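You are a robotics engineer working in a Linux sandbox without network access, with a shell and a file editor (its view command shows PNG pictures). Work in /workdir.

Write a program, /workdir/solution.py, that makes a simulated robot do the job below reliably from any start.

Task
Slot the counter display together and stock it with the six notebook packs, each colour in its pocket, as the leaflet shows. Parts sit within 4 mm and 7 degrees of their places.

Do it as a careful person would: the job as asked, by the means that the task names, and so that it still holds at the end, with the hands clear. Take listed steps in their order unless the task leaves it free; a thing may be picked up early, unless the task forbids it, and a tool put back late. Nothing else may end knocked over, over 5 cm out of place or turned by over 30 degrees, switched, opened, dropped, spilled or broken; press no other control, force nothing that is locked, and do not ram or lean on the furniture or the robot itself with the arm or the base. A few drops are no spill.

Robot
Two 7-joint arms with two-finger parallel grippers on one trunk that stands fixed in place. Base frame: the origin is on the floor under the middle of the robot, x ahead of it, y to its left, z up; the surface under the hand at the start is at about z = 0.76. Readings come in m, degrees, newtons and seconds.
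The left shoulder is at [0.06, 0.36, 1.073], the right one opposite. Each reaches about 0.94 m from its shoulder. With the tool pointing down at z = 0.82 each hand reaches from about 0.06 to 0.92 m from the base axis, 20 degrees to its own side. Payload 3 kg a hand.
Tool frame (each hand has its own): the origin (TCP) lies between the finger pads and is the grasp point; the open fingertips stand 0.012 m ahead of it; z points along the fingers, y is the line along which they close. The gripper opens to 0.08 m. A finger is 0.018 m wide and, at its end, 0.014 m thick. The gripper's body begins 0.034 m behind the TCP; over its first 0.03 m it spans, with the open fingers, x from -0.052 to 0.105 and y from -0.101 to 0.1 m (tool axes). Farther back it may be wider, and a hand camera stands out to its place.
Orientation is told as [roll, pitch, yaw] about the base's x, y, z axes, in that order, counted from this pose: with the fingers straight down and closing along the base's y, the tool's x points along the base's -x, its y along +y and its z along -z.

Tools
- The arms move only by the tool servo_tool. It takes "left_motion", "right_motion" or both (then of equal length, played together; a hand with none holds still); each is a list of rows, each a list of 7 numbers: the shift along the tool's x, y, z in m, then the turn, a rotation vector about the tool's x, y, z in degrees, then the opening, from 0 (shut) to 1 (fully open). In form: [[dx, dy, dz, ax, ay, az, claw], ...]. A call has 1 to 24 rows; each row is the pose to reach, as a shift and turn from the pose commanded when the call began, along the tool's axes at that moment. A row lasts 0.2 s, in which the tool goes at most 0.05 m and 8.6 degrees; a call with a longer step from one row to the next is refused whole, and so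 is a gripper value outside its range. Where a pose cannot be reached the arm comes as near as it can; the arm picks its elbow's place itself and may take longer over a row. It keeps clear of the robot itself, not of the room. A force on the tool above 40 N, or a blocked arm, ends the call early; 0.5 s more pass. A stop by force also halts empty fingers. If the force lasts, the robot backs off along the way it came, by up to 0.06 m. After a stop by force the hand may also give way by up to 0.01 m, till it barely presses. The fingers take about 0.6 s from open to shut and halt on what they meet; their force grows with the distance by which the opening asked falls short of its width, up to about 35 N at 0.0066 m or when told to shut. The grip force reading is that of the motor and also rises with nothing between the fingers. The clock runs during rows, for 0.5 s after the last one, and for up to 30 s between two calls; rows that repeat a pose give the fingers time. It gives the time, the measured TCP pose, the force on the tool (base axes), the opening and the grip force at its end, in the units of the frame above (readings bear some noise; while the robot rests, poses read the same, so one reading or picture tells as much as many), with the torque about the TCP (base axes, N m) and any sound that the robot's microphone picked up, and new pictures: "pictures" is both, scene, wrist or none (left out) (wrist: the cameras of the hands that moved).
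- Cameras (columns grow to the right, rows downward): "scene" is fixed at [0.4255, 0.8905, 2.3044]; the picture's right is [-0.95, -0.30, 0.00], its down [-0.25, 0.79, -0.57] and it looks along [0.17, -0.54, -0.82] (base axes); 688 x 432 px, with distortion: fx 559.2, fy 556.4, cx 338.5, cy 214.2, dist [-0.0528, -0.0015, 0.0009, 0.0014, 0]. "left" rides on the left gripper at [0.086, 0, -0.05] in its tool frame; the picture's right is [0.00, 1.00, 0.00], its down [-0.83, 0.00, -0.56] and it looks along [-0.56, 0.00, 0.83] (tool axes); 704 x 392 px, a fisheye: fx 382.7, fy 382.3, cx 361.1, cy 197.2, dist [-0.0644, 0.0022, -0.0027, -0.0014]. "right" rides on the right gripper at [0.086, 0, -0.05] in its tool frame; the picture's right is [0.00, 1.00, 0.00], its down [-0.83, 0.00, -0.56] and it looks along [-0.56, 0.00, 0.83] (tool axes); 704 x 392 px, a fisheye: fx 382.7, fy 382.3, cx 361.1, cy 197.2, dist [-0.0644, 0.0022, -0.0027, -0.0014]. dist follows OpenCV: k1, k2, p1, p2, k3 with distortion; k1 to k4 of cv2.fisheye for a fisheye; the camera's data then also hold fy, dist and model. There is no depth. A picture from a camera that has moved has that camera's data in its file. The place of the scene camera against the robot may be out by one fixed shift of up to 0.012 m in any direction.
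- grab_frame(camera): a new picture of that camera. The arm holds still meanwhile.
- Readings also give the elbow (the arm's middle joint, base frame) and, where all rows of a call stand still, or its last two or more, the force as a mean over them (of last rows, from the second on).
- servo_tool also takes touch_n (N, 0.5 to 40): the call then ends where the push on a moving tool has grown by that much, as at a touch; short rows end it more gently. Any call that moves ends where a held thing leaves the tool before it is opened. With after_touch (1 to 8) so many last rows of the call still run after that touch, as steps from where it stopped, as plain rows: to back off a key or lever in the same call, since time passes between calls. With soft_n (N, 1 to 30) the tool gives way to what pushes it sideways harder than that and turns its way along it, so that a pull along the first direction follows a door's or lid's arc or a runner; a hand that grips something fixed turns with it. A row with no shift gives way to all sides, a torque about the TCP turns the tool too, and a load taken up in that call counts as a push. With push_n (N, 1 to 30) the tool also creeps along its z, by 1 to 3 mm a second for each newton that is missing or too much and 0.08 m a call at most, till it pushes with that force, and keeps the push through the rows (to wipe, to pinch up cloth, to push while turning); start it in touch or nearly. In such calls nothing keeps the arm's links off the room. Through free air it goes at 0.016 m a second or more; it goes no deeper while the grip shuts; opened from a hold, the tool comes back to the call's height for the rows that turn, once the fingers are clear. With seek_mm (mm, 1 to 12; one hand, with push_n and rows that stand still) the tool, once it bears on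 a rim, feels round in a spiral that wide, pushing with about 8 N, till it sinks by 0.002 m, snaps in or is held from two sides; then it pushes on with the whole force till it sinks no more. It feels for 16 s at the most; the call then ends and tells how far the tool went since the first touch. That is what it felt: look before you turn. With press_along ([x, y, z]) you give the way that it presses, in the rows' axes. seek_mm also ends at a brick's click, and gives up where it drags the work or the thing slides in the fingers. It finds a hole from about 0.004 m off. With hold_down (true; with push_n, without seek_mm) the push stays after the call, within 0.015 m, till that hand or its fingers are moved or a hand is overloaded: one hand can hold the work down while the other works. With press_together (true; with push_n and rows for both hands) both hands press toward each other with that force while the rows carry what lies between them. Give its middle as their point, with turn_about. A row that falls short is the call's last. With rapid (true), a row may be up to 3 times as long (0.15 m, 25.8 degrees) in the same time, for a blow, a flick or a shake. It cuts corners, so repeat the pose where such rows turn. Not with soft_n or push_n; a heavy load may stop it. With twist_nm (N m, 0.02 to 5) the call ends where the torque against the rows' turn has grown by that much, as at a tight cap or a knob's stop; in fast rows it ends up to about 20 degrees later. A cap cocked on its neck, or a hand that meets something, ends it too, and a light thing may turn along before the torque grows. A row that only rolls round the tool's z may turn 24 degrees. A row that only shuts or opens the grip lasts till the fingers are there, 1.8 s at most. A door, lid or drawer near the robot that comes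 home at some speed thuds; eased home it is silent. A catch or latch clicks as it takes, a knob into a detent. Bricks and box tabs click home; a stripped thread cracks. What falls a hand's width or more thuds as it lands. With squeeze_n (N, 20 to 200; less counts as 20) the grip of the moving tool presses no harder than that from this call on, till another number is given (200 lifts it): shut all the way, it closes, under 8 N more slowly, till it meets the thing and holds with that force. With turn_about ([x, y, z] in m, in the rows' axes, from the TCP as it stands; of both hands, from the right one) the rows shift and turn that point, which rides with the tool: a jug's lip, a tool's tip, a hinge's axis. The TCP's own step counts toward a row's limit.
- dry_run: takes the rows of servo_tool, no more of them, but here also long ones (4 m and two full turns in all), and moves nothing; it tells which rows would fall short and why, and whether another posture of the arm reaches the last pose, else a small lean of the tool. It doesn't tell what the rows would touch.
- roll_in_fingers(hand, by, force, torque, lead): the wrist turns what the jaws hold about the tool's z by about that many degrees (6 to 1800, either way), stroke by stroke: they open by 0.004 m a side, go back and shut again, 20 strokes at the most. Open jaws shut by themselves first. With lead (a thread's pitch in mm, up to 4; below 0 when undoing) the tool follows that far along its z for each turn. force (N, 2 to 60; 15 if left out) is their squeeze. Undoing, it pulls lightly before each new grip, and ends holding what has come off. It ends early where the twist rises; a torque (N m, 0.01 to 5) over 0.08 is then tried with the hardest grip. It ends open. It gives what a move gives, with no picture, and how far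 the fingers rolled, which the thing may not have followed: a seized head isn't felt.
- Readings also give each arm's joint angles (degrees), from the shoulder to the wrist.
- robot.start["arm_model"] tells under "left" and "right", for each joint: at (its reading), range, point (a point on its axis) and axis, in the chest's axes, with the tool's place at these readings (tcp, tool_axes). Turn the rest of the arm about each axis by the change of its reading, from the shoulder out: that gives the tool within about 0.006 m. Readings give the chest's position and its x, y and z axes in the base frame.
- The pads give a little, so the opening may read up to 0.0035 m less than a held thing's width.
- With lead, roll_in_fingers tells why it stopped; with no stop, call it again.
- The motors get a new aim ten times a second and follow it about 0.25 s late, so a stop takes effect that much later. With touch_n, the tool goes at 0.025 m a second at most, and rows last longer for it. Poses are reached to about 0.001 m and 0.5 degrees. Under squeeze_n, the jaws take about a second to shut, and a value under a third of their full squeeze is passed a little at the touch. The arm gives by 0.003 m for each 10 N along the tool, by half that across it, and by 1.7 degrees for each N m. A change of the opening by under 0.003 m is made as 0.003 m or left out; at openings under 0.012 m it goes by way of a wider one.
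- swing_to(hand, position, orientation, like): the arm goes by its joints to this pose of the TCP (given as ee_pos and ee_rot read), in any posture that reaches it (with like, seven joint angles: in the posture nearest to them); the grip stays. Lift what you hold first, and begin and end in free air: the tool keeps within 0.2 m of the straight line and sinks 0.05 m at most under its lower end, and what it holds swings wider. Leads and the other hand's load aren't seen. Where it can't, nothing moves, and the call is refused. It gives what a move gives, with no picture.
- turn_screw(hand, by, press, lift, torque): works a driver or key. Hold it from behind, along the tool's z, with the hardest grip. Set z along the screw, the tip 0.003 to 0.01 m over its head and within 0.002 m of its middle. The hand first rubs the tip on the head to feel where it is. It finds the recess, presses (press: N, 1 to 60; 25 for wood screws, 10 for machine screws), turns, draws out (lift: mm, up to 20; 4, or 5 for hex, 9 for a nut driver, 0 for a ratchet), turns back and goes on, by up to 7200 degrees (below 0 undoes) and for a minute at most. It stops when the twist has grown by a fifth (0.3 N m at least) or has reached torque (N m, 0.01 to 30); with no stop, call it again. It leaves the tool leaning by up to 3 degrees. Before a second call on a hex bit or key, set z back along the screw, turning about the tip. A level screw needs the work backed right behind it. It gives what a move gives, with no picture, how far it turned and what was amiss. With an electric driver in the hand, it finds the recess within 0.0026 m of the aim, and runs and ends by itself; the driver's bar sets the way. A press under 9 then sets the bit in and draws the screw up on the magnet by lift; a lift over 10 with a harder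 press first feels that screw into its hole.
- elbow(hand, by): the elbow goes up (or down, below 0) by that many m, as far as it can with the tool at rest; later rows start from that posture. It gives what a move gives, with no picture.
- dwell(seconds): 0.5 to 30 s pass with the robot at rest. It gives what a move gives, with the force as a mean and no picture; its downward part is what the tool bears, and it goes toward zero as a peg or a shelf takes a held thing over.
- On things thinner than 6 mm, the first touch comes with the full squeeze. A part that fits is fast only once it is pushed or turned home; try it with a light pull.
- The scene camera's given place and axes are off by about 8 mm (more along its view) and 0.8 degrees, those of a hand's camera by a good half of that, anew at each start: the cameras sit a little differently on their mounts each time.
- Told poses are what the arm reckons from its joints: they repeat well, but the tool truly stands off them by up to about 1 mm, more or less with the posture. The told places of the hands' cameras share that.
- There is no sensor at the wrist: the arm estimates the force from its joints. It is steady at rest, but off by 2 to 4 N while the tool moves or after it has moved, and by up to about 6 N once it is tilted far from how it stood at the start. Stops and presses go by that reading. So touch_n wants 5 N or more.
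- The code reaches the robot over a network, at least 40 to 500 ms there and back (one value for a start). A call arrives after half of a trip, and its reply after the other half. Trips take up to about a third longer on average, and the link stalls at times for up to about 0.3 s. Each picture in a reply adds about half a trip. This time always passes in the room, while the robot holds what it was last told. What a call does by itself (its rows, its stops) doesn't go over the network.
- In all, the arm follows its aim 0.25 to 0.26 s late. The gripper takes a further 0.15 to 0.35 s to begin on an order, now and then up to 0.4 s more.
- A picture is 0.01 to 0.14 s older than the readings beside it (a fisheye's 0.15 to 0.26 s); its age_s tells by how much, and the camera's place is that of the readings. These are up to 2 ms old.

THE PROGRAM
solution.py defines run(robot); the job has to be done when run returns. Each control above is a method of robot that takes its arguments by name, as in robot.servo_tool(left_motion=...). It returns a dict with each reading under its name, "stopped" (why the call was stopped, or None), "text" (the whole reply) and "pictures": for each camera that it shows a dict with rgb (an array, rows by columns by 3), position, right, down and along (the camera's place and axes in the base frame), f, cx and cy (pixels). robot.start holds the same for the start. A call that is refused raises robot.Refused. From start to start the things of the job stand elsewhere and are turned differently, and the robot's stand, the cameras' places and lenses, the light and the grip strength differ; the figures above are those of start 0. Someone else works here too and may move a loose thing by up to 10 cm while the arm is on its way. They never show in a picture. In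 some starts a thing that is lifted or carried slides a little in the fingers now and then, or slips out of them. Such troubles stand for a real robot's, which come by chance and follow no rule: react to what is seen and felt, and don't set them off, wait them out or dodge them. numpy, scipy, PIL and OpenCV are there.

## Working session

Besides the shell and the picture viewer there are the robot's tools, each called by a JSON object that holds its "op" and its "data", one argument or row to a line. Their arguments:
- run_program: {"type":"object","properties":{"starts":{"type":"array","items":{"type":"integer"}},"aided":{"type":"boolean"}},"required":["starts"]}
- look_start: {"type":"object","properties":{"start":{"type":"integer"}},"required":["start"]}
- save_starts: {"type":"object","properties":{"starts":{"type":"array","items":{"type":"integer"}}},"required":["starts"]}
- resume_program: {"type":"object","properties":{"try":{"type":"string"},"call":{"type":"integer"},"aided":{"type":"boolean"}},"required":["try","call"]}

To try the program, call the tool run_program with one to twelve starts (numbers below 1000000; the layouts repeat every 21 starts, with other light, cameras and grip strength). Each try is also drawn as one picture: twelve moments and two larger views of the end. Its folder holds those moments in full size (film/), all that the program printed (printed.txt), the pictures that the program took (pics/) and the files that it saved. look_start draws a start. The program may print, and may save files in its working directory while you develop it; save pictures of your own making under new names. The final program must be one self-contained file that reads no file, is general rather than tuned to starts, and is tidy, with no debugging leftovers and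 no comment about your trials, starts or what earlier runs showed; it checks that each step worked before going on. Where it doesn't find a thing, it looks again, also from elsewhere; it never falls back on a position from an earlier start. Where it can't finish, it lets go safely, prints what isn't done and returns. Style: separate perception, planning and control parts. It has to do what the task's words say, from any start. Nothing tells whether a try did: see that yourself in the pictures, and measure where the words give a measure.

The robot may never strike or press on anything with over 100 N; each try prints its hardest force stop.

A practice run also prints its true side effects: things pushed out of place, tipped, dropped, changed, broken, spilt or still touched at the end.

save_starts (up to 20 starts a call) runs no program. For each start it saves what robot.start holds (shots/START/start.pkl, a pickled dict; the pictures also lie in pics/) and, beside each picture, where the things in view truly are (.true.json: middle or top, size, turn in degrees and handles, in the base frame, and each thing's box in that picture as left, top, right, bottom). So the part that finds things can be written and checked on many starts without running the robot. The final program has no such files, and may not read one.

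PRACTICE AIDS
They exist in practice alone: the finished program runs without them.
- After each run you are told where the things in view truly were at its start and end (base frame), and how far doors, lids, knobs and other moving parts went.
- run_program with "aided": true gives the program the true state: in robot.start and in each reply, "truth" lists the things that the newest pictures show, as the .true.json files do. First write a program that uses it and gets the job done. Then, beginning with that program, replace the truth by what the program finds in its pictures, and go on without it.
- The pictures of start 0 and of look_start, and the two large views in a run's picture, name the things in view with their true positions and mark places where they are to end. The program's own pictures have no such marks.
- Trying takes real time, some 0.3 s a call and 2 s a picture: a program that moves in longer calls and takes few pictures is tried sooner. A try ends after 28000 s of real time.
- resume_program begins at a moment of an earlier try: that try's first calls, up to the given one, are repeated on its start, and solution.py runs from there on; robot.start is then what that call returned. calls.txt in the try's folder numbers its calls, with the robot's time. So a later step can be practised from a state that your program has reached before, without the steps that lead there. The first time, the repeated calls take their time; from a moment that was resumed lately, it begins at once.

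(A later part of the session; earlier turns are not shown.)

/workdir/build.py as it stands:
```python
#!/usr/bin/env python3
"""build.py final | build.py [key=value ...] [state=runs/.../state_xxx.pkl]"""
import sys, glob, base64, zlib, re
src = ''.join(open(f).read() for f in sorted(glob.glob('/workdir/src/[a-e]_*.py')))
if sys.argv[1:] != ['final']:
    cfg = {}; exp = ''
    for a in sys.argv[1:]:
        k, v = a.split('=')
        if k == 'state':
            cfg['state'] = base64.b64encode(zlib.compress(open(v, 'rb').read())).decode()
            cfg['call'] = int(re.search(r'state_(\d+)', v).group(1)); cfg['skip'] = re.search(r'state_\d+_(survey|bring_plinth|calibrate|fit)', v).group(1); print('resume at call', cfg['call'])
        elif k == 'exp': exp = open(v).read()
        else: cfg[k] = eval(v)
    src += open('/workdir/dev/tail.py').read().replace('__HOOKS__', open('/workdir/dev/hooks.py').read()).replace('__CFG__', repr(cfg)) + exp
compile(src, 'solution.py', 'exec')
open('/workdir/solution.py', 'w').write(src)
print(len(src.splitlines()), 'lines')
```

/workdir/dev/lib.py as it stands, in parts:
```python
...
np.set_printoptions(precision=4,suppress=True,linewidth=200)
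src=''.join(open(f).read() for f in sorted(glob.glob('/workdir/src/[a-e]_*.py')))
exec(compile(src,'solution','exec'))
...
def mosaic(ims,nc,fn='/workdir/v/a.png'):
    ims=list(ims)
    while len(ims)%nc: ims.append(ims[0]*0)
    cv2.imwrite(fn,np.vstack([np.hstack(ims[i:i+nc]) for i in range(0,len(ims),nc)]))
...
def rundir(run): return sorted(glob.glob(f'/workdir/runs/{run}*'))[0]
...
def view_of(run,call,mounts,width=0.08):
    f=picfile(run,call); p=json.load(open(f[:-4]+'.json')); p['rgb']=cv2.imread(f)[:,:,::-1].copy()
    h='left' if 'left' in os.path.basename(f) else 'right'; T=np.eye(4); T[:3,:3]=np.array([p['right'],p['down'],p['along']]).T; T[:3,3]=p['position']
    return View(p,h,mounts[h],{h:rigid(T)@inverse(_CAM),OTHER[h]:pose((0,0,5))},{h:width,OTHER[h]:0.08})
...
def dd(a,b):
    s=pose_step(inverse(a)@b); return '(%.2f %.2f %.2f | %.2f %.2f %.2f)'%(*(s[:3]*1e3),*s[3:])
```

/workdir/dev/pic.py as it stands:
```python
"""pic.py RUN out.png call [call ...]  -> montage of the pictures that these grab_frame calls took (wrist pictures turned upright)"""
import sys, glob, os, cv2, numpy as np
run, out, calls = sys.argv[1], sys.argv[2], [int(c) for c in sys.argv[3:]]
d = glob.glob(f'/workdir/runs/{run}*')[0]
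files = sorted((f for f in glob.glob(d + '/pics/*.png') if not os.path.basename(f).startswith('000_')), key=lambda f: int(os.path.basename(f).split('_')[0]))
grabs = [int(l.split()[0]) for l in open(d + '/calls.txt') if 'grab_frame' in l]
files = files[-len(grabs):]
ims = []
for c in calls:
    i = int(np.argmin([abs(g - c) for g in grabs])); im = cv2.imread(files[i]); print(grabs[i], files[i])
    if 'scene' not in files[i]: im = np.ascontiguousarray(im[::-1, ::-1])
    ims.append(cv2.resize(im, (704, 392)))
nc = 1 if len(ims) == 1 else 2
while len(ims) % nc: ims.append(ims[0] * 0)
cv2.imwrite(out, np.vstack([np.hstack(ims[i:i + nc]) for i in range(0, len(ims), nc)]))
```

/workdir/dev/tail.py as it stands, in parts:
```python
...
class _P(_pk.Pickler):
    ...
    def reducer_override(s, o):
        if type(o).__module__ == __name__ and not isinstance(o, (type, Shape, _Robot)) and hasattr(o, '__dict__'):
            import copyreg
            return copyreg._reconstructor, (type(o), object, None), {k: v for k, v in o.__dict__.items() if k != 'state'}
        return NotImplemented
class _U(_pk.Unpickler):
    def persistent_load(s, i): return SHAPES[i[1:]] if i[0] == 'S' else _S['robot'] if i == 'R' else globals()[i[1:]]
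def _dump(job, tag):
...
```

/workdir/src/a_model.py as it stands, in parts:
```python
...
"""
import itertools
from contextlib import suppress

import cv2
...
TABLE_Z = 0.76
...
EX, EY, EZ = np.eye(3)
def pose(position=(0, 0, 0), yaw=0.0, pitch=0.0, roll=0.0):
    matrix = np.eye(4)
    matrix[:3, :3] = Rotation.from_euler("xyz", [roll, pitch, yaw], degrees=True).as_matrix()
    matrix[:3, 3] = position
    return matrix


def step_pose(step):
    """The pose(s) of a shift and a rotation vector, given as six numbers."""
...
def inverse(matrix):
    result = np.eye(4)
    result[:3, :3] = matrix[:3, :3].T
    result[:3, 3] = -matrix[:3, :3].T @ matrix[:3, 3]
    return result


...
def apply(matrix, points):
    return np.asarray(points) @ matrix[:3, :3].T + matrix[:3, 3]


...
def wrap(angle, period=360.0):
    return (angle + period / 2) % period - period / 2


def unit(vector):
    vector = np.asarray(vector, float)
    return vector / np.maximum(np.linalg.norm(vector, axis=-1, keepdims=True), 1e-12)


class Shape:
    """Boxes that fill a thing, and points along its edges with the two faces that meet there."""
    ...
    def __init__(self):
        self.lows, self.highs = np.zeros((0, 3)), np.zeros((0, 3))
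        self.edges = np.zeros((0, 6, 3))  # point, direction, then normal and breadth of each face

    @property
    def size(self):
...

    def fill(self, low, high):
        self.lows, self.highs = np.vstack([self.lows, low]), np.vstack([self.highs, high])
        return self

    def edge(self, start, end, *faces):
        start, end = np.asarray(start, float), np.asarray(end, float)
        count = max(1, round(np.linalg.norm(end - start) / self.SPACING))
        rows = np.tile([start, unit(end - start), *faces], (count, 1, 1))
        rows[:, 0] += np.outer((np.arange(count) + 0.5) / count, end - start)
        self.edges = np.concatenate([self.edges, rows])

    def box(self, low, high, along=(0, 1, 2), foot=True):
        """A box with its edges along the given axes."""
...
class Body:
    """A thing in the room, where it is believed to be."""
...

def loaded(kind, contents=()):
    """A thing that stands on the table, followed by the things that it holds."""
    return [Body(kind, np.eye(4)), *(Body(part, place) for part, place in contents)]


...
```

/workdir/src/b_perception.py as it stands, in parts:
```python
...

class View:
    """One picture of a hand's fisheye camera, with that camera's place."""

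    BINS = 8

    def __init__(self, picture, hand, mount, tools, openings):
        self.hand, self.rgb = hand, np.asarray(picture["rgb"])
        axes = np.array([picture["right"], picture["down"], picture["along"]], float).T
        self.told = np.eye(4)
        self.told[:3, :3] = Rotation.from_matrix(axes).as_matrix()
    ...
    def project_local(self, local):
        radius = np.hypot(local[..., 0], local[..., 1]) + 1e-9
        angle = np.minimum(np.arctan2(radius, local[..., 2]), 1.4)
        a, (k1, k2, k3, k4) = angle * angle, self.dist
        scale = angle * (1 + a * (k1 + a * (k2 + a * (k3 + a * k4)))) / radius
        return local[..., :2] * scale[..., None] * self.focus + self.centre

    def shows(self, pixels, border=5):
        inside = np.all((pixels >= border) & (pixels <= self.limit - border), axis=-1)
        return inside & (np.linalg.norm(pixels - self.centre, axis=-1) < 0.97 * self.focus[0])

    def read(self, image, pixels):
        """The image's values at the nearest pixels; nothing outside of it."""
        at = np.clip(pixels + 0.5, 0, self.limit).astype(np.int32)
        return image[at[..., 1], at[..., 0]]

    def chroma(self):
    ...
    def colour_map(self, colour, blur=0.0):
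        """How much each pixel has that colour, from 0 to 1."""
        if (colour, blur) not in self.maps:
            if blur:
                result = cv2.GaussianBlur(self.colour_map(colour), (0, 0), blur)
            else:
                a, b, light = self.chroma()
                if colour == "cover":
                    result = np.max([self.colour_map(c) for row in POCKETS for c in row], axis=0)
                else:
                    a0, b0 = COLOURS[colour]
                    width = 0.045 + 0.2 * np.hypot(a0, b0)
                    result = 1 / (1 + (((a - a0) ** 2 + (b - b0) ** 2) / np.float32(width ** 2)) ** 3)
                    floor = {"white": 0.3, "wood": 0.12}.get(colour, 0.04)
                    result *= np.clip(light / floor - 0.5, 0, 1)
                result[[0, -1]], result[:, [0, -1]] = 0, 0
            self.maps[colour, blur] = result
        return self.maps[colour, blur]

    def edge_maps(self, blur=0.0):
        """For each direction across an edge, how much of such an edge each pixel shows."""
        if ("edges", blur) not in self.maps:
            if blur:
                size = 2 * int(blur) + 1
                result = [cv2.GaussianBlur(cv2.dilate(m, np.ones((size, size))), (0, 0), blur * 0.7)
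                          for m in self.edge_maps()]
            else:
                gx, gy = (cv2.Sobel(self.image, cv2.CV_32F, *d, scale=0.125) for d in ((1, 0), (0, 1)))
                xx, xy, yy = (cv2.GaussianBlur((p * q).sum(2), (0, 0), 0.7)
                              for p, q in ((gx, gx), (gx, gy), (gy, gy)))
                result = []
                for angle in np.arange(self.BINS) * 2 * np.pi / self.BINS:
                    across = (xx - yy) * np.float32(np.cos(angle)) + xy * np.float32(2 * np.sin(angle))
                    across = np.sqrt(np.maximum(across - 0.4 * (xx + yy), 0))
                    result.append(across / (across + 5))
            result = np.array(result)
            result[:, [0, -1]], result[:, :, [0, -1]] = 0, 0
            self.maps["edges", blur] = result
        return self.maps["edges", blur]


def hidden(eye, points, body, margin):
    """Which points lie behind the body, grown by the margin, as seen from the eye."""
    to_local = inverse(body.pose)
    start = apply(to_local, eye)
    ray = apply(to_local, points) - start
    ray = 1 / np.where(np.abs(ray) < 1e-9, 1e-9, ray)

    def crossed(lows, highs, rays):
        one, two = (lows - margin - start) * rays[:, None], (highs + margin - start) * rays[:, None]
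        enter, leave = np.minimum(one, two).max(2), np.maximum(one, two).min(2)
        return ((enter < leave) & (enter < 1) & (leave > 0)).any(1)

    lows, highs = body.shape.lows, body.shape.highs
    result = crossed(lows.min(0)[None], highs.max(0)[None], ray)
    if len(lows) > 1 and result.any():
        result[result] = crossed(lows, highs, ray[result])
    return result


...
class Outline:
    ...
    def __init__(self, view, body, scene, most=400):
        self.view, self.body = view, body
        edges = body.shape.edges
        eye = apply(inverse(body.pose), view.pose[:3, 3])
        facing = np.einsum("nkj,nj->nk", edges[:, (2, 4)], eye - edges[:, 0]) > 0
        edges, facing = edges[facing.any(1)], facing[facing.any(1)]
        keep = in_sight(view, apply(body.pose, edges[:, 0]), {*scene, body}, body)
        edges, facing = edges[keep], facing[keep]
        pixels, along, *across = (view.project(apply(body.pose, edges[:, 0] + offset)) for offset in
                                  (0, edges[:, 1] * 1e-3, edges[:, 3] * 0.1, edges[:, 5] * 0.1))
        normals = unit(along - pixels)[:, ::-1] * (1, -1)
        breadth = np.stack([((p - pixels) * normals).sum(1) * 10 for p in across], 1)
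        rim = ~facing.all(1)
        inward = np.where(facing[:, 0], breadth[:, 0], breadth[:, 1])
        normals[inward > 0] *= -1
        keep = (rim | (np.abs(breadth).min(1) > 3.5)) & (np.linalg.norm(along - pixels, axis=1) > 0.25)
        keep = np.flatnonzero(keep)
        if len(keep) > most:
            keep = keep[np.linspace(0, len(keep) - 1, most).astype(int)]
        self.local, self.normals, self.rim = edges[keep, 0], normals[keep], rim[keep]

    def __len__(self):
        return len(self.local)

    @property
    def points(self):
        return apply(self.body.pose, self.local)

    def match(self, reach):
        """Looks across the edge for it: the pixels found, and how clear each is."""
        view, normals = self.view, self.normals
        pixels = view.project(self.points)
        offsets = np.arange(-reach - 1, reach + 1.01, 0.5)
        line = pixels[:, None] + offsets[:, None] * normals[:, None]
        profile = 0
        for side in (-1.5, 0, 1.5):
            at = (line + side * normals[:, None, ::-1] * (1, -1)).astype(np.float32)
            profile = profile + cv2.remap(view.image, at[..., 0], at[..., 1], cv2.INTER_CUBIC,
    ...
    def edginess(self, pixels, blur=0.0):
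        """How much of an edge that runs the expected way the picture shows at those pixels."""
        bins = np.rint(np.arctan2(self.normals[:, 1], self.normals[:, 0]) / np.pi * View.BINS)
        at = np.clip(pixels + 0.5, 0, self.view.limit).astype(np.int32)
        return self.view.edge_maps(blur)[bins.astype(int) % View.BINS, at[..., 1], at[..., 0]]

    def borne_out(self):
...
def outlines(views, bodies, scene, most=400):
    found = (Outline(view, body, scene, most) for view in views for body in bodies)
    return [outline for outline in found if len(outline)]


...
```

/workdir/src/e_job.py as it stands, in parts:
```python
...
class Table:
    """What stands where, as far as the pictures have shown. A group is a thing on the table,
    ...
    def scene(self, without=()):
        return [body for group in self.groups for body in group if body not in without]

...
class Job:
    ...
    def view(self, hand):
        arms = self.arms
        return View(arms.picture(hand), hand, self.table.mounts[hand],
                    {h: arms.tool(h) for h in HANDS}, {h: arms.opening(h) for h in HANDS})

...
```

```bash
cd /workdir; cp -r src src_026; python - <<'E'
import re
def sub(f, a, b, n=1):
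    s=open(f).read(); assert s.count(a)>=1, (f,a); 
    if n==1: assert s.count(a)==1, (f,a,s.count(a))
    open(f,'w').write(s.replace(a,b))
A='src/a_model.py'; B='src/b_perception.py'
sub(A,'''import itertools
from contextlib import suppress
''','''import copy
import functools
import itertools
from contextlib import suppress
''')
sub(A,'''        self.edges = np.zeros((0, 6, 3))  # point, direction, then normal and breadth of each face
''','''        self.edges = np.zeros((0, 6, 3))  # point, direction, then normal and breadth of each face
        self.lines = []                   # the two ends of each edge
''')
sub(A,'''        self.edges = np.concatenate([self.edges, rows])
''','''        self.edges = np.concatenate([self.edges, rows])
        self.lines.append((start, end))
''')
sub(A,'''    def fill(self, low, high):
        self.lows''','''    @property
    def corners(self):
        return np.array([corner for ends in zip(self.lows, self.highs) for corner in itertools.product(*zip(*ends))])

    def fill(self, low, high):
        self.lows''')
sub(A,'''def loaded(kind, contents=()):''','''TABLE = Body("table", pose((0, 0, TABLE_Z)), Shape().fill([0.3, -1.5, -0.1], [1.5, 1.5, 0]))


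def half_turns(shape):
    """The turns that bring a shape's bounding box onto itself."""
    middle = pose(shape.middle)
    rolls = range(0, 360, 90 if abs(shape.size[1] - shape.size[2]) < 1e-6 else 180)
    return [middle @ pose(yaw=yaw, roll=roll) @ inverse(middle) for roll in rolls for yaw in (0, 180)]


def loaded(kind, contents=()):''')
# compact maps
sub(B,'''        """The image's values at the nearest pixels; nothing outside of it."""
        at = np.clip(pixels + 0.5, 0, self.limit).astype(np.int32)
        return image[at[..., 1], at[..., 0]]
''','''        """The image's values at the nearest pixels. Maps of bytes stand for values from 0 to 1."""
        at = np.clip(pixels + 0.5, 0, self.limit).astype(np.int32)
        values = image[(*layer, at[..., 1], at[..., 0])]
        return values * np.float32(1 / 255) if image.dtype == np.uint8 else values
''')
sub(B,'def read(self, image, pixels):','def read(self, image, pixels, *layer):')
sub(B,'''                    result *= np.clip(light / floor - 0.5, 0, 1)
''','''                    result = (255 * result * np.clip(light / floor - 0.5, 0, 1)).astype(np.uint8)
''')
sub(B,'''                    result.append(across / (across + 5))
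''','''                    result.append((255 * across / (across + 5)).astype(np.uint8))
''')
sub(B,'''                size = 2 * int(blur) + 1
                result = [cv2.GaussianBlur(cv2.dilate(m, np.ones((size, size))), (0, 0), blur * 0.7)
                          for m in self.edge_maps()]
''','''                result = [spread_out(layer, blur) for layer in self.edge_maps()]
''')
sub(B,'''        bins = np.rint(np.arctan2(self.normals[:, 1], self.normals[:, 0]) / np.pi * View.BINS)
        at = np.clip(pixels + 0.5, 0, self.view.limit).astype(np.int32)
        return self.view.edge_maps(blur)[bins.astype(int) % View.BINS, at[..., 1], at[..., 0]]
''','''        return self.view.read(self.view.edge_maps(blur), pixels, direction_bins(self.normals))
''')
sub(B,'''class View:
    """One picture''','''def spread_out(image, blur):
    size = 2 * int(blur) + 1
    return cv2.GaussianBlur(cv2.dilate(image, np.ones((size, size))), (0, 0), blur * 0.7)


def direction_bins(normals):
    """Which of a view's edge maps goes with each direction across an edge."""
    return np.rint(np.arctan2(normals[..., 1], normals[..., 0]) * (View.BINS / np.pi)).astype(np.int32) % View.BINS


class View:
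    """One picture''')
sub(B,'''def hidden(eye, points, body, margin):
    """Which points lie behind the body, grown by the margin, as seen from the eye."""
    to_local = inverse(body.pose)
    start = apply(to_local, eye)
    ray = apply(to_local, points) - start
    ray = 1 / np.where(np.abs(ray) < 1e-9, 1e-9, ray)

    def crossed(lows, highs, rays):
        one, two = (lows - margin - start) * rays[:, None], (highs + margin - start) * rays[:, None]
        enter, leave = np.minimum(one, two).max(2), np.maximum(one, two).min(2)
        return ((enter < leave) & (enter < 1) & (leave > 0)).any(1)

    lows, highs = body.shape.lows, body.shape.highs
    result = crossed(lows.min(0)[None], highs.max(0)[None], ray)
    if len(lows) > 1 and result.any():
        result[result] = crossed(lows, highs, ray[result])
    return result
''','''def free_share(eye, points, body, margin):
    """How much of the way from the eye to each point is free of the body, grown by the margin."""
    to_local = inverse(body.pose)
    start = apply(to_local, eye)
    ray = apply(to_local, points) - start
    ray = 1 / np.where(np.abs(ray) < 1e-9, 1e-9, ray)

    def entry(lows, highs, rays):
        one, two = (lows - margin - start) * rays[:, None], (highs + margin - start) * rays[:, None]
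        enter, leave = np.minimum(one, two).max(2), np.maximum(one, two).min(2)
        return np.where((enter < leave) & (enter < 1) & (leave > 0), enter, 1).min(1)

    lows, highs = body.shape.lows, body.shape.highs
    shares = entry(lows.min(0)[None], highs.max(0)[None], ray)
    crossing = shares < 1
    if len(lows) > 1 and crossing.any():
        shares[crossing] = entry(lows, highs, ray[crossing])
    return shares


def hidden(eye, points, body, margin):
    return free_share(eye, points, body, margin) < 1
''')
E
sed -i 's/^src=.*/src="".join(open(f).read() for f in sorted(glob.glob("\/workdir\/src\/[a-e]*_*.py")))/' dev/lib.py; sed -i "s/\[a-e\]_\*.py/[a-e]*_*.py/" build.py; cat dev/t11.py dev/x_grip.py; ls pics | head
```

```text
exec(open('/workdir/dev/lib.py').read())
import resource
m=lambda:resource.getrusage(resource.RUSAGE_SELF).ru_maxrss/1024
print(m()); tb=Table(); d=rundir('026_start7')
calls=[int(l.split()[0]) for l in open(d+'/calls.txt') if 'grab_frame' in l][:5]
v=[view_of('026_start7',c,tb.mounts) for c in calls]; t=time.time()
print(tb.read(v),m(),time.time()-t); print([(k,x.nbytes>>20) for k,x in v[0].maps.items() if k[0]=='edges'],len(v[0].maps))
def _stages(self):
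    arms, table = self.arms, self.table
    def test(part, plan):
        g = plan_grasp(part, table.scene()); h = g.hand
        v = [self.look_from(h, within_reach(h, backed_off(part.pose @ g.grip, 0.065)))]
        self.locate(table.group_of(part), v)
        tool = part.pose @ g.grip
        arms.set_opening(h, gape_for(part)); arms.straight(h, tool, 0.012)
        for w, sq in plan:
            arms.claw[h] = w / 0.08
            arms.follow({h: [arms.aim[h]] * 3}, squeeze_n=sq)
            _log(part.name, w, sq, 'width', arms.opening(h), 'force', arms.state[h + '_gripper_force'], arms.force(h))
        arms.straight(h, raised(tool, 0.01)); _log('lifted', arms.opening(h), arms.state[h + '_gripper_force'], arms.force(h)); self.view(h)
        arms.straight(h, tool)
        arms.set_opening(h, gape_for(part)); arms.straight(h, raised(tool, 0.06))
    r = [g[0] for g in table.loose]
    test(r[0], [(0, 20), (0, 20)])
    test(r[3], [(0.029, 20), (0.026, 20), (0.023, 20)])
    test(r[1], [(0, 20), (0, 20), (0, 22), (0, 24), (0, 26), (0, 28), (0, 30), (0, 33), (0, 200)])
    p = table.racks[1][1:]
    test(p[0], [(0, 20), (0, 20), (0, 24), (0, 28), (0, 32), (0, 200)])
    test(p[1], [(0, 20), (0, 20)])
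    return []
Job.stages = _stages
```

```bash
cd /workdir; cat > src/bb_search.py <<'E'


# ---- A part that has fallen may lie in any pose. Straight edges that the known things do not
# explain are matched between views, and the part's own edges are laid along them.

class Sketch:
    """The unexplained straight edges of a view, as a pinhole camera in its place would draw them."""

    FOCUS, SIZE, COARSE = 380.0, np.array([920, 480]), 4

    def __init__(self, view, scene):
        self.pose, self.eye = view.pose, view.pose[:3, 3]
        rays = self.rays(np.moveaxis(np.mgrid[:self.SIZE[0], :self.SIZE[1]], 0, -1).swapaxes(0, 1))
        pixels = view.project_local(rays).astype(np.float32)
        image = cv2.remap(view.image, pixels[..., 0], pixels[..., 1], cv2.INTER_LINEAR, borderMode=cv2.BORDER_REPLICATE)
        coarse = np.s_[self.COARSE // 2::self.COARSE, self.COARSE // 2::self.COARSE]
        self.depth = self.depth_of(rays[coarse], [*scene, TABLE], 0.0)
        self.depth[~view.shows(pixels[coarse]) | (self.depth_of(rays[coarse], view.hands, 0.003) < 1)] = 0
        self.depth = np.where(self.depth > 0, cv2.dilate(self.depth, np.ones((3, 3))), 0)
        self.depth[[0, -1]], self.depth[:, [0, -1]] = 0, 0
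        known = self.draw(np.concatenate([np.zeros((0, 2, 2)), *(
            self.strokes(outline) for outline in outlines([view], scene, scene, 2000))]), 0.9)
        known = np.array([cv2.dilate(layer, np.ones((5, 5))) for layer in known])
        segments = self.detect(image)
        points = segments[:, :1] + np.linspace(0.05, 0.95, 10)[:, None] * np.diff(segments, axis=1)
        fresh = ~self.look_up(known, points, self.bins_of(segments)[:, None]).astype(bool) & (self.depth_at(points) > 0)
        self.segments = segments[fresh.mean(1) > 0.35]
        self.edges = np.array([spread_out(layer, 2.5) for layer in self.draw(self.segments, 0.75)])

    def rays(self, pixels):
        flat = (pixels - self.SIZE / 2) / self.FOCUS
        return np.concatenate([flat, np.ones_like(flat[..., :1])], -1).astype(np.float32)

    def pixels(self, local):
        return local[..., :2] * (np.float32(self.FOCUS) / np.maximum(local[..., 2:], 0.01)) + np.float32(self.SIZE / 2)

    def depth_of(self, rays, bodies, margin):
        ends = apply(self.pose, rays.reshape(-1, 3))
        shares = np.min([free_share(self.eye, ends, body, margin) for body in bodies], axis=0)
        return shares.reshape(rays.shape[:2]).astype(np.float32)

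    def look_up(self, image, pixels, *layer):
        at = np.clip(pixels + 0.5, 0, np.array(image.shape[:-3:-1], np.float32) - 1).astype(np.int32)
        return image[(*layer, at[..., 1], at[..., 0])]

    def depth_at(self, pixels):
        return self.look_up(self.depth, pixels / self.COARSE - 0.5)

    def strokes(self, outline):
        """An outline's points as short segments."""
        half = outline.directions @ outline.body.pose[:3, :3].T * Shape.SPACING / 2
        return self.pixels(apply(inverse(self.pose), np.stack([outline.points - half, outline.points + half], 1)))

    @staticmethod
    def bins_of(segments):
        return direction_bins((segments[:, 1] - segments[:, 0])[:, ::-1] * (1, -1))

    def draw(self, segments, spread):
        """Edge maps that show the segments, each in the layers near to its direction."""
        along = segments[:, 1] - segments[:, 0]
        turns = np.arctan2(-along[:, 0], along[:, 1]) * View.BINS / np.pi
        layers = np.zeros((View.BINS, *self.SIZE[::-1]), np.uint8)
        for index, layer in enumerate(layers):
            chosen = segments[np.abs(wrap(turns - index, View.BINS)) < spread]
            cv2.polylines(layer, list(np.rint(chosen).astype(np.int32)), False, 255)
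        return layers

    @staticmethod
    def detect(image):
        """The straight edges of brightness and of colour, the longest first."""
        red, green, blue = cv2.split(image)
        detector = cv2.createLineSegmentDetector(cv2.LSD_REFINE_STD, 0.8, 0.6, 0.8)
        found = [detector.detect(np.clip(channel, 0, 255).astype(np.uint8))[0]
                 for channel in ((red + green + blue) / 3 - 70, 128 + (red - blue) / 2, 128 + (red - green) / 2)]
        segments = np.concatenate([np.zeros((0, 1, 4)), *(part for part in found if part is not None)]).reshape(-1, 2, 2)
        lengths = np.linalg.norm(segments[:, 1] - segments[:, 0], axis=1)
        return segments[np.argsort(-lengths)[:np.sum(lengths > 11)]]

    def evidence(self, local, directions):
        """For points on edges, in the camera's frame: how well each is drawn, and whether it is in sight."""
        pixels = self.pixels(local)
        normals = local[..., (1, 2)] * directions[..., (2, 0)] - local[..., (2, 0)] * directions[..., (1, 2)]
        drawn = self.look_up(self.edges, pixels, direction_bins(normals)) * np.float32(1 / 255)
        return drawn, (local[..., 2] > 0.05) & (local[..., 2] < self.depth_at(pixels) + 0.006)

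    def score(self, edges, poses):
        """How well a shape's edge points are drawn, for each of its poses."""
        to_camera = (inverse(self.pose) @ poses).astype(np.float32)
        turns, shifts, edges = to_camera[:, :3, :3], to_camera[:, None, :3, 3], edges.astype(np.float32)
        eyes = -(shifts @ turns)[:, 0]
        facing = np.any([eyes @ edges[:, k].T > (edges[:, k] * edges[:, 0]).sum(1) for k in (2, 4)], axis=0)
        turns = turns.transpose(0, 2, 1)
        drawn, seen = self.evidence(edges[:, 0] @ turns + shifts, edges[:, 1] @ turns)
        return ((drawn - 0.25) * (seen & facing)).sum(1) / len(edges)


def edges_in_space(sketches, near, most):
    """The straight edges that several sketches agree on, each as its two ends, the clearest first."""
    planes = []
    for sketch in sketches:
        rays = sketch.rays(sketch.segments[:250]) @ sketch.pose[:3, :3].T
        planes.append((sketch.eye, rays, unit(np.cross(rays[:, 0], rays[:, 1]))))
    lines = []
    for (eye_a, rays_a, normals_a), (eye_b, rays_b, normals_b) in itertools.combinations(planes, 2):
        a, b = np.nonzero(np.abs(normals_a @ normals_b.T) < np.cos(np.radians(8)))
        ends = [eye + rays * ((normals @ (other - eye))[:, None, None] / (rays @ normals[..., None] + 1e-12))
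                for eye, other, rays, normals in ((eye_a, eye_b, rays_a[a], normals_b[b]),
                                                  (eye_b, eye_a, rays_b[b], normals_a[a]))]
        along = unit(np.cross(normals_a[a], normals_b[b]))
        spans = np.sort([(end @ along[..., None])[..., 0] for end in ends], axis=2)
        shared = np.stack([spans[..., 0].max(0), spans[..., 1].min(0)], 1)
        ends = ends[0][:, :1] + (shared - (ends[0][:, 0] * along).sum(1, keepdims=True))[..., None] * along[:, None]
        length = shared[:, 1] - shared[:, 0]
        inside = (np.linalg.norm((ends - near)[..., :2], axis=2) < 0.4) & (np.abs(ends[..., 2] - TABLE_Z - 0.165) < 0.17)
        lines.append(ends[inside.all(1) & (length > 0.015) & (length > 0.25 * np.ptp(spans, axis=(0, 2)))])
    lines = np.concatenate(lines)
    points = lines[:, :1] + np.linspace(0.05, 0.95, 8)[:, None] * np.diff(lines, axis=1)
    votes = 0
    for sketch in sketches:
        drawn, seen = sketch.evidence(apply(inverse(sketch.pose), points), np.diff(lines, axis=1) @ sketch.pose[:3, :3])
        votes = votes + ((drawn - 0.25) * seen).mean(1)
    lines = lines[np.argsort(-np.maximum(votes - 0.8, 0) * np.sqrt(np.linalg.norm(lines[:, 1] - lines[:, 0], axis=1)))]
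    return distinct_lines(lines, most)


def distinct_lines(lines, most):
    """The first of the lines, leaving out those that run along an earlier one."""
    chosen = []
    while len(lines) and len(chosen) < most:
        chosen.append(lines[0])
        off = np.linalg.norm(np.cross(lines - lines[0, 0], unit(lines[0, 1] - lines[0, 0])), axis=2)
        lines = lines[off.max(1) > 0.0045]
    return chosen


def line_frame(line):
    """A frame in the middle of a line, with its x along it; and the line's length."""
    start, end = line
    frame = pose((start + end) / 2)
    frame[:3, :3] = Rotation.align_vectors([unit(end - start)], [EX])[0].as_matrix()
    return frame, np.linalg.norm(end - start)


def poses_along(shape, line):
    """The poses in which one of the shape's long edges runs along the line, clear of the table."""
    frame, length = line_frame(line)
    own = np.array(sorted(shape.lines, key=lambda ends: -np.linalg.norm(ends[1] - ends[0])))
    corners, poses = np.c_[shape.corners, np.ones(len(shape.corners))], [np.zeros((0, 4, 4))]
    for edge, own_length in map(line_frame, distinct_lines(own, 8)):
        if own_length > max(length - 0.03, 0.04):
            radius = np.linalg.norm(apply(inverse(edge), shape.corners)[:, 1:], axis=1).max()
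            slack = abs(own_length - length) / 2 + 0.004
            slides, rolls = np.meshgrid(np.linspace(-slack, slack, int(slack / 0.004) + 2),
                                        np.linspace(0, 360, int(radius / 0.0013) + 4, endpoint=False))
            steps = step_pose(np.c_[slides.ravel(), np.zeros((slides.size, 2)), rolls.ravel(), np.zeros((slides.size, 2))])
            poses += [frame @ steps @ pose(yaw=yaw) @ inverse(edge) for yaw in (0, 180)]
    poses = np.concatenate(poses)
    return poses[(poses[:, 2] @ corners.T).min(1) > TABLE_Z - 0.006]


def distinct_poses(shape, poses, scores, most):
    """The best poses, leaving out those that are close to a better one."""
    poses, chosen = poses[np.argsort(-scores)], []
    corners = np.c_[shape.corners, np.ones(len(shape.corners))].T
    while len(poses) and len(chosen) < most:
        chosen.append(poses[0])
        poses = poses[np.abs((poses - poses[0]) @ corners).max((1, 2)) > 0.008]
    return chosen


def likely_poses(sketches, shape, near, most):
    """The poses of the shape that the sketches bear out best."""
    def scores(poses, points):
        edges = shape.edges[np.linspace(0, len(shape.edges) - 1, points).astype(int)]
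        return np.concatenate([sum(sketch.score(edges, poses[i:i + 2000]) for sketch in sketches)
                               for i in range(0, len(poses), 2000)])

    def polish(place):
        middle, sway = pose(shape.middle), np.r_[[0.003] * 3, np.degrees(0.006 / np.hypot(*shape.size[[[1, 2, 0], [2, 0, 1]]]))]
        for scale in (1.5, 1, 0.7, 0.4):
            steps = np.vstack([np.zeros(6), scale * sway * random.normal(size=(100, 6)) * (random.random((100, 6)) < 0.5)])
            poses = place @ middle @ step_pose(steps) @ inverse(middle)
            place = poses[scores(poses, 90).argmax()]
        return place

    random, found = np.random.default_rng(0), []
    for line in edges_in_space(sketches, near, 16):
        poses = poses_along(shape, line)
        if len(poses):
            best = poses[np.argsort(-scores(poses, 28))[:150]]
            found += distinct_poses(shape, best, scores(best, 120), 2)
    for count in (12, most):
        if found:
            poses = np.array([place @ turn for place in found for turn in half_turns(shape)])
            found = [polish(place) for place in distinct_poses(shape, poses, scores(poses, 150), 2 * count)]
            found = distinct_poses(shape, np.array(found), scores(np.array(found), 200), count)
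    return found
E
python - <<'E'
exec(open('/workdir/dev/sub.py').read()) if False else None
def sub(f, a, b):
    s=open(f).read(); assert s.count(a)==1, (f,a,s.count(a)); open(f,'w').write(s.replace(a,b))
sub('/workdir/src/b_perception.py','''        self.local, self.normals, self.rim = edges[keep, 0], normals[keep], rim[keep]
''','''        self.local, self.directions = edges[keep, 0], edges[keep, 1]
        self.normals, self.rim = normals[keep], rim[keep]
''')
E
cat > dev/sub.py <<'E'
A,B,S,C,D,J=['/workdir/src/'+n+'.py' for n in ('a_model','b_perception','bb_search','c_planning','d_control','e_job')]
def sub(f, a, b):
    s=open(f).read(); assert s.count(a)==1, (f,a,s.count(a)); open(f,'w').write(s.replace(a,b))
def between(f, a, b, new):
    s=open(f).read(); assert s.count(a)==1,(a,s.count(a)); i=s.index(a); j=s.index(b,i) if b else len(s); open(f,'w').write(s[:i]+new+s[j:])
E
cat > dev/t12.py <<'E'
exec(open('/workdir/dev/lib.py').read())
import resource
m=lambda:resource.getrusage(resource.RUSAGE_SELF).ru_maxrss/1024
run=sys.argv[1]; tb=Table(); d=rundir(run)
calls=[int(l.split()[0]) for l in open(d+'/calls.txt') if 'grab_frame' in l][:5]
v=[view_of(run,c,tb.mounts) for c in calls]; t=time.time()
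print(tb.read(v),m(),time.time()-t)
for part in [tb.loose[0][0],tb.loose[-1][0],tb.racks[0][1],tb.racks[0][-1],tb.racks[1][1],tb.racks[2][1]]:
    t=time.time(); sc=tb.scene(without=[part]); sk=[Sketch(x,sc) for x in v]; t1=time.time()
    ps=likely_poses(sk,part.shape,part.middle+[0.05,0.05,0],4); t2=time.time()
    print(part.name,[len(s.segments) for s in sk],'%.1f %.1f'%(t1-t,t2-t1),m(),'true score %.2f'%sum(s.score(part.shape.edges,part.pose[None])[0] for s in sk))
    for p in ps: print('   ',dd(part.pose@pose(part.shape.middle),p@pose(part.shape.middle)),'%.2f'%sum(s.score(part.shape.edges,p[None])[0] for s in sk))
mosaic([cv2.cvtColor(s.edges.max(0)//2+(s.depth[np.arange(480)//4][:,np.arange(920)//4]*120).astype(np.uint8),cv2.COLOR_GRAY2BGR)[::-1,::-1] for s in sk[:4]],2)
E
python dev/t12.py 026_start7
```

```text
None 238.29296875 28.208243370056152
low riser [207, 291, 256, 524, 450] 1.6 1.5 286.06640625 true score 1.23
    (-0.26 -1.12 -1.04 | 83.16 -1.05 4.35) 1.36
    (-0.39 -1.47 -1.40 | 1.44 116.83 -131.58) 1.36
    (0.68 -1.06 -0.93 | 5.49 -9.32 -177.35) 1.36
    (0.37 -1.07 -0.90 | -96.73 -4.73 -0.18) 1.35
tall riser [203, 302, 260, 505, 450] 1.5 1.7 305.04296875 true score 1.21
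    (-0.57 -0.78 -0.81 | 178.68 0.15 0.80) 1.30
    (-0.48 -0.78 -0.48 | 0.46 -2.08 -179.78) 1.30
    (0.08 -0.15 -0.32 | -1.62 -0.52 -0.14) 1.30
    (-0.60 -0.77 -0.33 | -0.40 179.47 -2.49) 1.29
price board [178, 282, 228, 505, 450] 1.6 1.5 305.23046875 true score 0.38
    (0.91 6.65 22.48 | 37.87 -1.28 -0.20) 0.96
    (-10.19 6.48 22.75 | 37.52 -0.03 0.48) 0.94
    (-4.70 6.77 22.37 | 0.33 169.03 57.98) 0.93
    (-2.08 7.13 21.85 | -142.12 0.38 -1.99) 0.93
tall board [192, 295, 245, 504, 452] 1.5 3.6 305.88671875 true score 0.65
    (328.01 76.46 -30.32 | 45.41 8.47 18.46) 1.21
    (328.99 74.40 -27.77 | -12.05 62.52 -148.53) 1.21
    (328.60 79.96 -32.43 | -12.97 64.65 -146.05) 1.18
    (317.35 69.97 -29.05 | 45.80 7.64 18.18) 1.14
red pack [204, 284, 265, 528, 452] 1.4 1.8 308.32421875 true score 0.60
    (-175.07 353.91 -34.15 | 98.75 50.42 107.90) 0.96
    (-163.92 302.36 -20.35 | 5.25 69.71 -153.22) 0.97
    (-163.02 296.54 -16.18 | 48.71 -3.52 12.24) 0.96
    (-174.60 351.69 -33.42 | -41.65 79.96 -28.17) 0.96
post [193, 286, 240, 511, 470] 1.5 1.6 308.32421875 true score 0.69
    (-23.72 302.34 -128.38 | 1.22 100.21 -77.94) 1.53
    (-22.92 296.87 -125.58 | -80.01 98.16 125.82) 1.52
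    (-25.33 301.13 -126.58 | 96.15 -0.97 60.64) 1.54
    (-25.06 301.29 -126.44 | -70.10 -56.87 -1.19) 1.52
```

View /workdir/v/a.png

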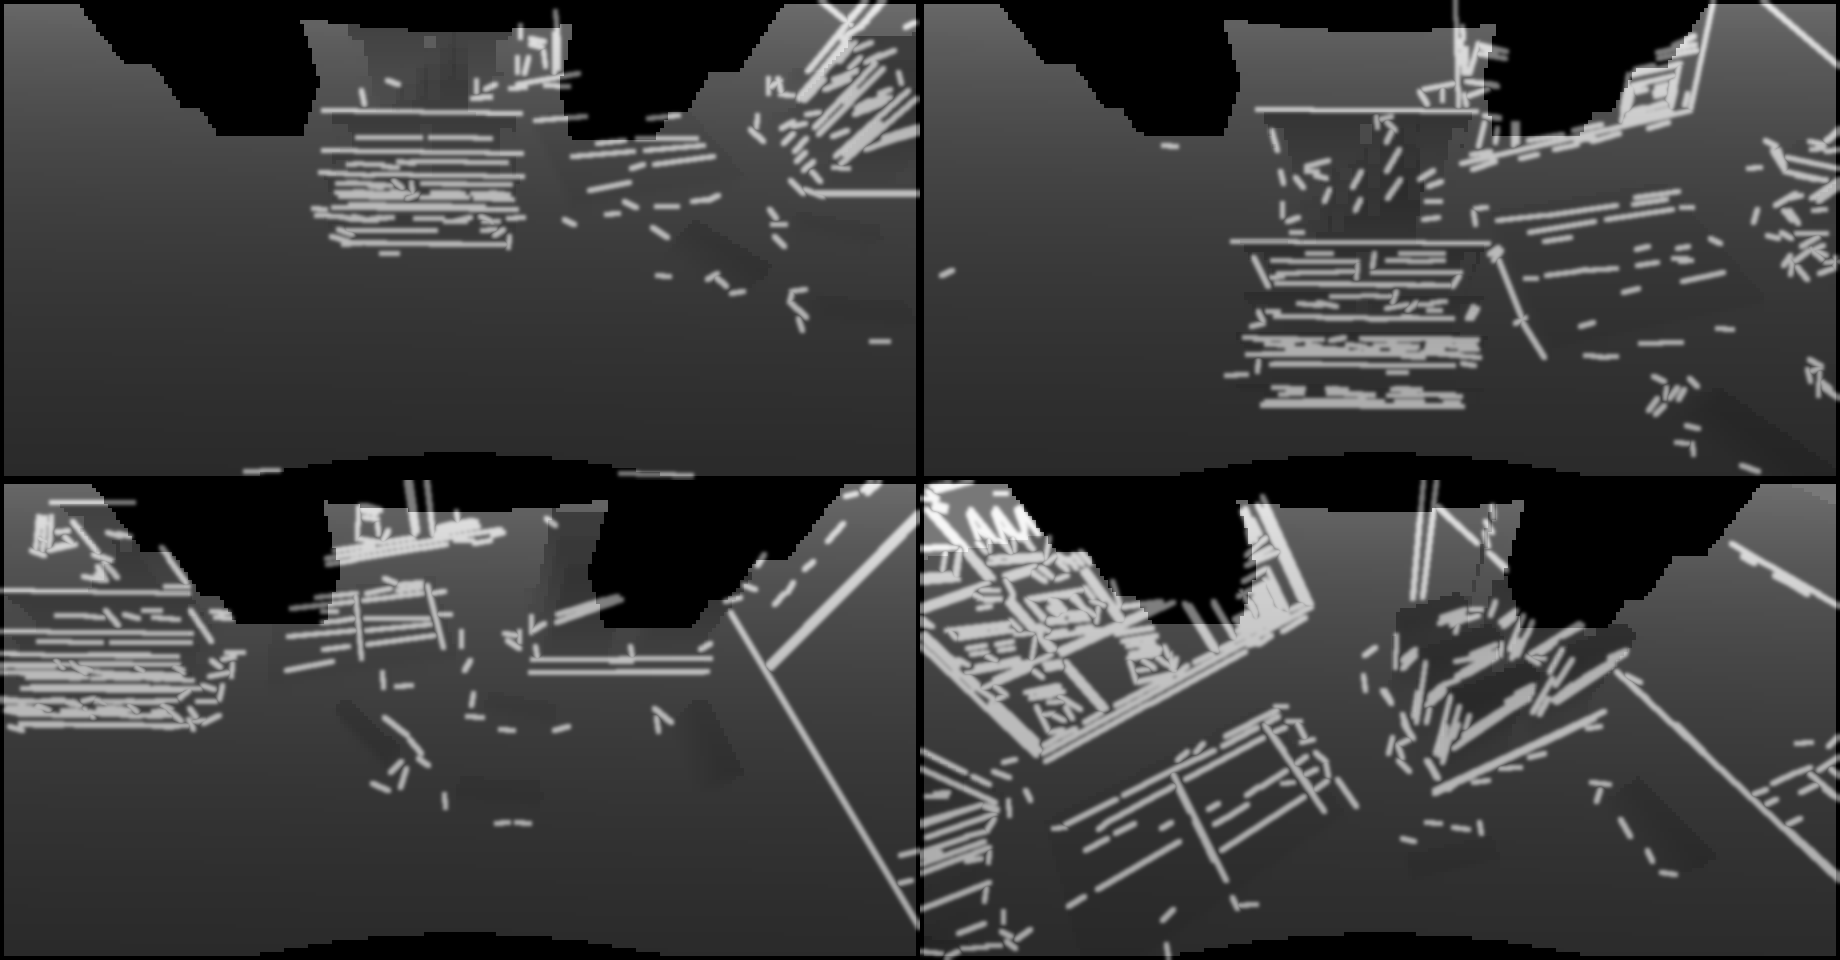

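```bash
cd /workdir; grep -n "grab_frame" runs/026_start11/calls.txt | awk '{printf "%s ", $1}' | sed 's/[0-9]*://g'; echo; python dev/pic.py 026_start11 v/a.png 347 363 767 783 784 795
```

```text
5 7 10 12 14 16 29 43 61 66 69 79 83 88 95 96 102 103 107 108 112 113 120 121 125 126 132 133 137 138 144 145 150 152 154 156 160 162 164 166 168 181 182 185 186 201 202 205 219 220 225 226 237 238 240 250 253 255 270 275 280 293 309 324 325 330 331 344 345 350 361 362 367 368 373 374 379 380 390 391 395 406 407 412 413 422 423 425 435 436 441 442 452 453 456 466 467 472 473 478 479 484 485 495 496 498 510 520 521 526 527 535 536 540 550 551 556 557 567 568 571 580 581 586 587 590 591 602 603 605 617 618 623 624 635 636 638 652 653 658 659 670 671 673 685 686 691 692 698 699 704 705 713 714 722 723 731 732 740 741 751 752 754 755 764 765 767 777 778 783 784 795 796 798 805 
345 /workdir/runs/026_start11/pics/396_right.png
362 /workdir/runs/026_start11/pics/414_left.png
767 /workdir/runs/026_start11/pics/830_right.png
783 /workdir/runs/026_start11/pics/846_right.png
784 /workdir/runs/026_start11/pics/847_left.png
795 /workdir/runs/026_start11/pics/859_right.png
```

View /workdir/v/a.png

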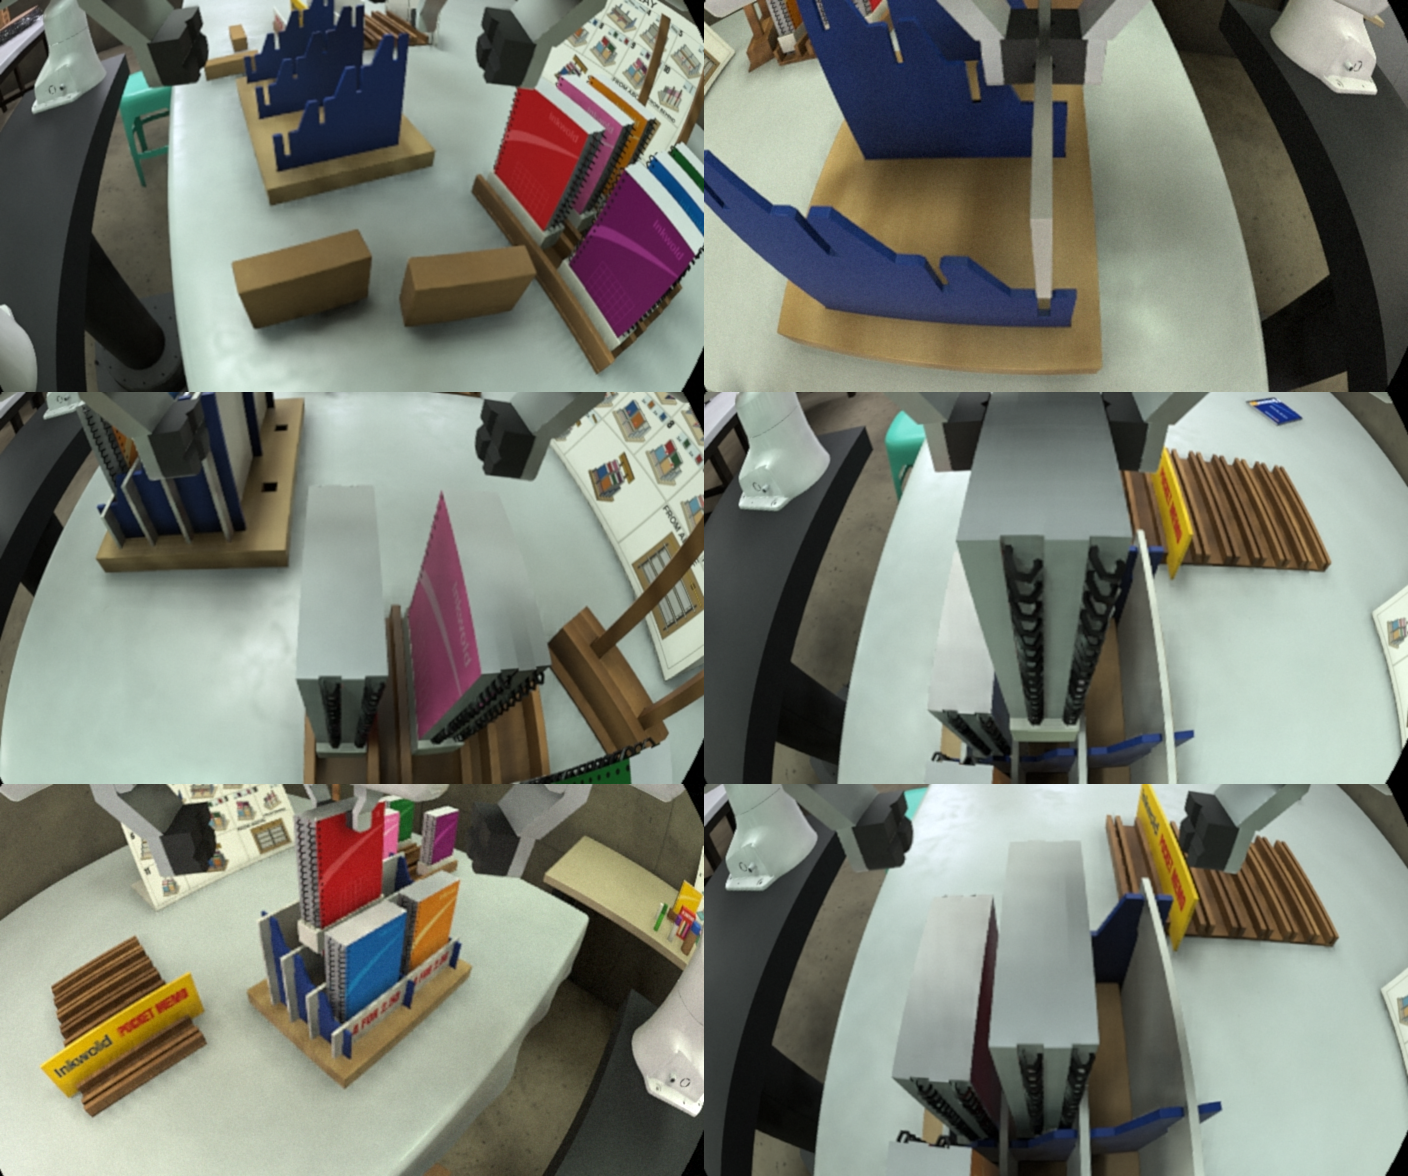

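```bash
cd /workdir; python - <<'E'
import json,glob,cv2,numpy as np
ims=[]
for s in range(20):
    f=glob.glob(f'shots/{s}/pics/*scene.json')[0]; c=json.load(open(f)); 
    if c['position'][0]>1.0:
        T=json.load(open(f[:-5]+'.true.json'))['things']; im=cv2.imread(f[:-5]+'.png'); print(s,c['position'])
        for n in ('price board','red notebook pack'):
            t=[t for t in T if t['name']==n][0]; b=[v for k,v in t.items() if 'box' in k][0]; u,v=int((b[0]+b[2])/2),int((b[1]+b[3])/2)
            o=cv2.copyMakeBorder(im,70,70,70,70,0)[v:v+140,u:u+140]; ims.append(cv2.resize(o,None,fx=2.5,fy=2.5,interpolation=cv2.INTER_CUBIC))
while len(ims)%4: ims.append(ims[0]*0)
cv2.imwrite('v/a.png',np.vstack([np.hstack(ims[i:i+4]) for i in range(0,min(12,len(ims)),4)]))
E
python dev/pic.py 026_start11 v/b.png 456 154 164 498
```

```text
456 /workdir/runs/026_start11/pics/511_left.png
154 /workdir/runs/026_start11/pics/190_left.png
164 /workdir/runs/026_start11/pics/202_right.png
498 /workdir/runs/026_start11/pics/554_left.pngTraceback (most recent call last):
  File "<stdin>", line 11, in <module>
    return _nx.concatenate(arrs, 0, dtype=dtype, casting=casting)
           ~~~~~~~~~~~~~~~^^^^^^^^^^^^^^^^^^^^^^^^^^^^^^^^^^^^^^^
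ValueError: need at least one array to concatenate
```

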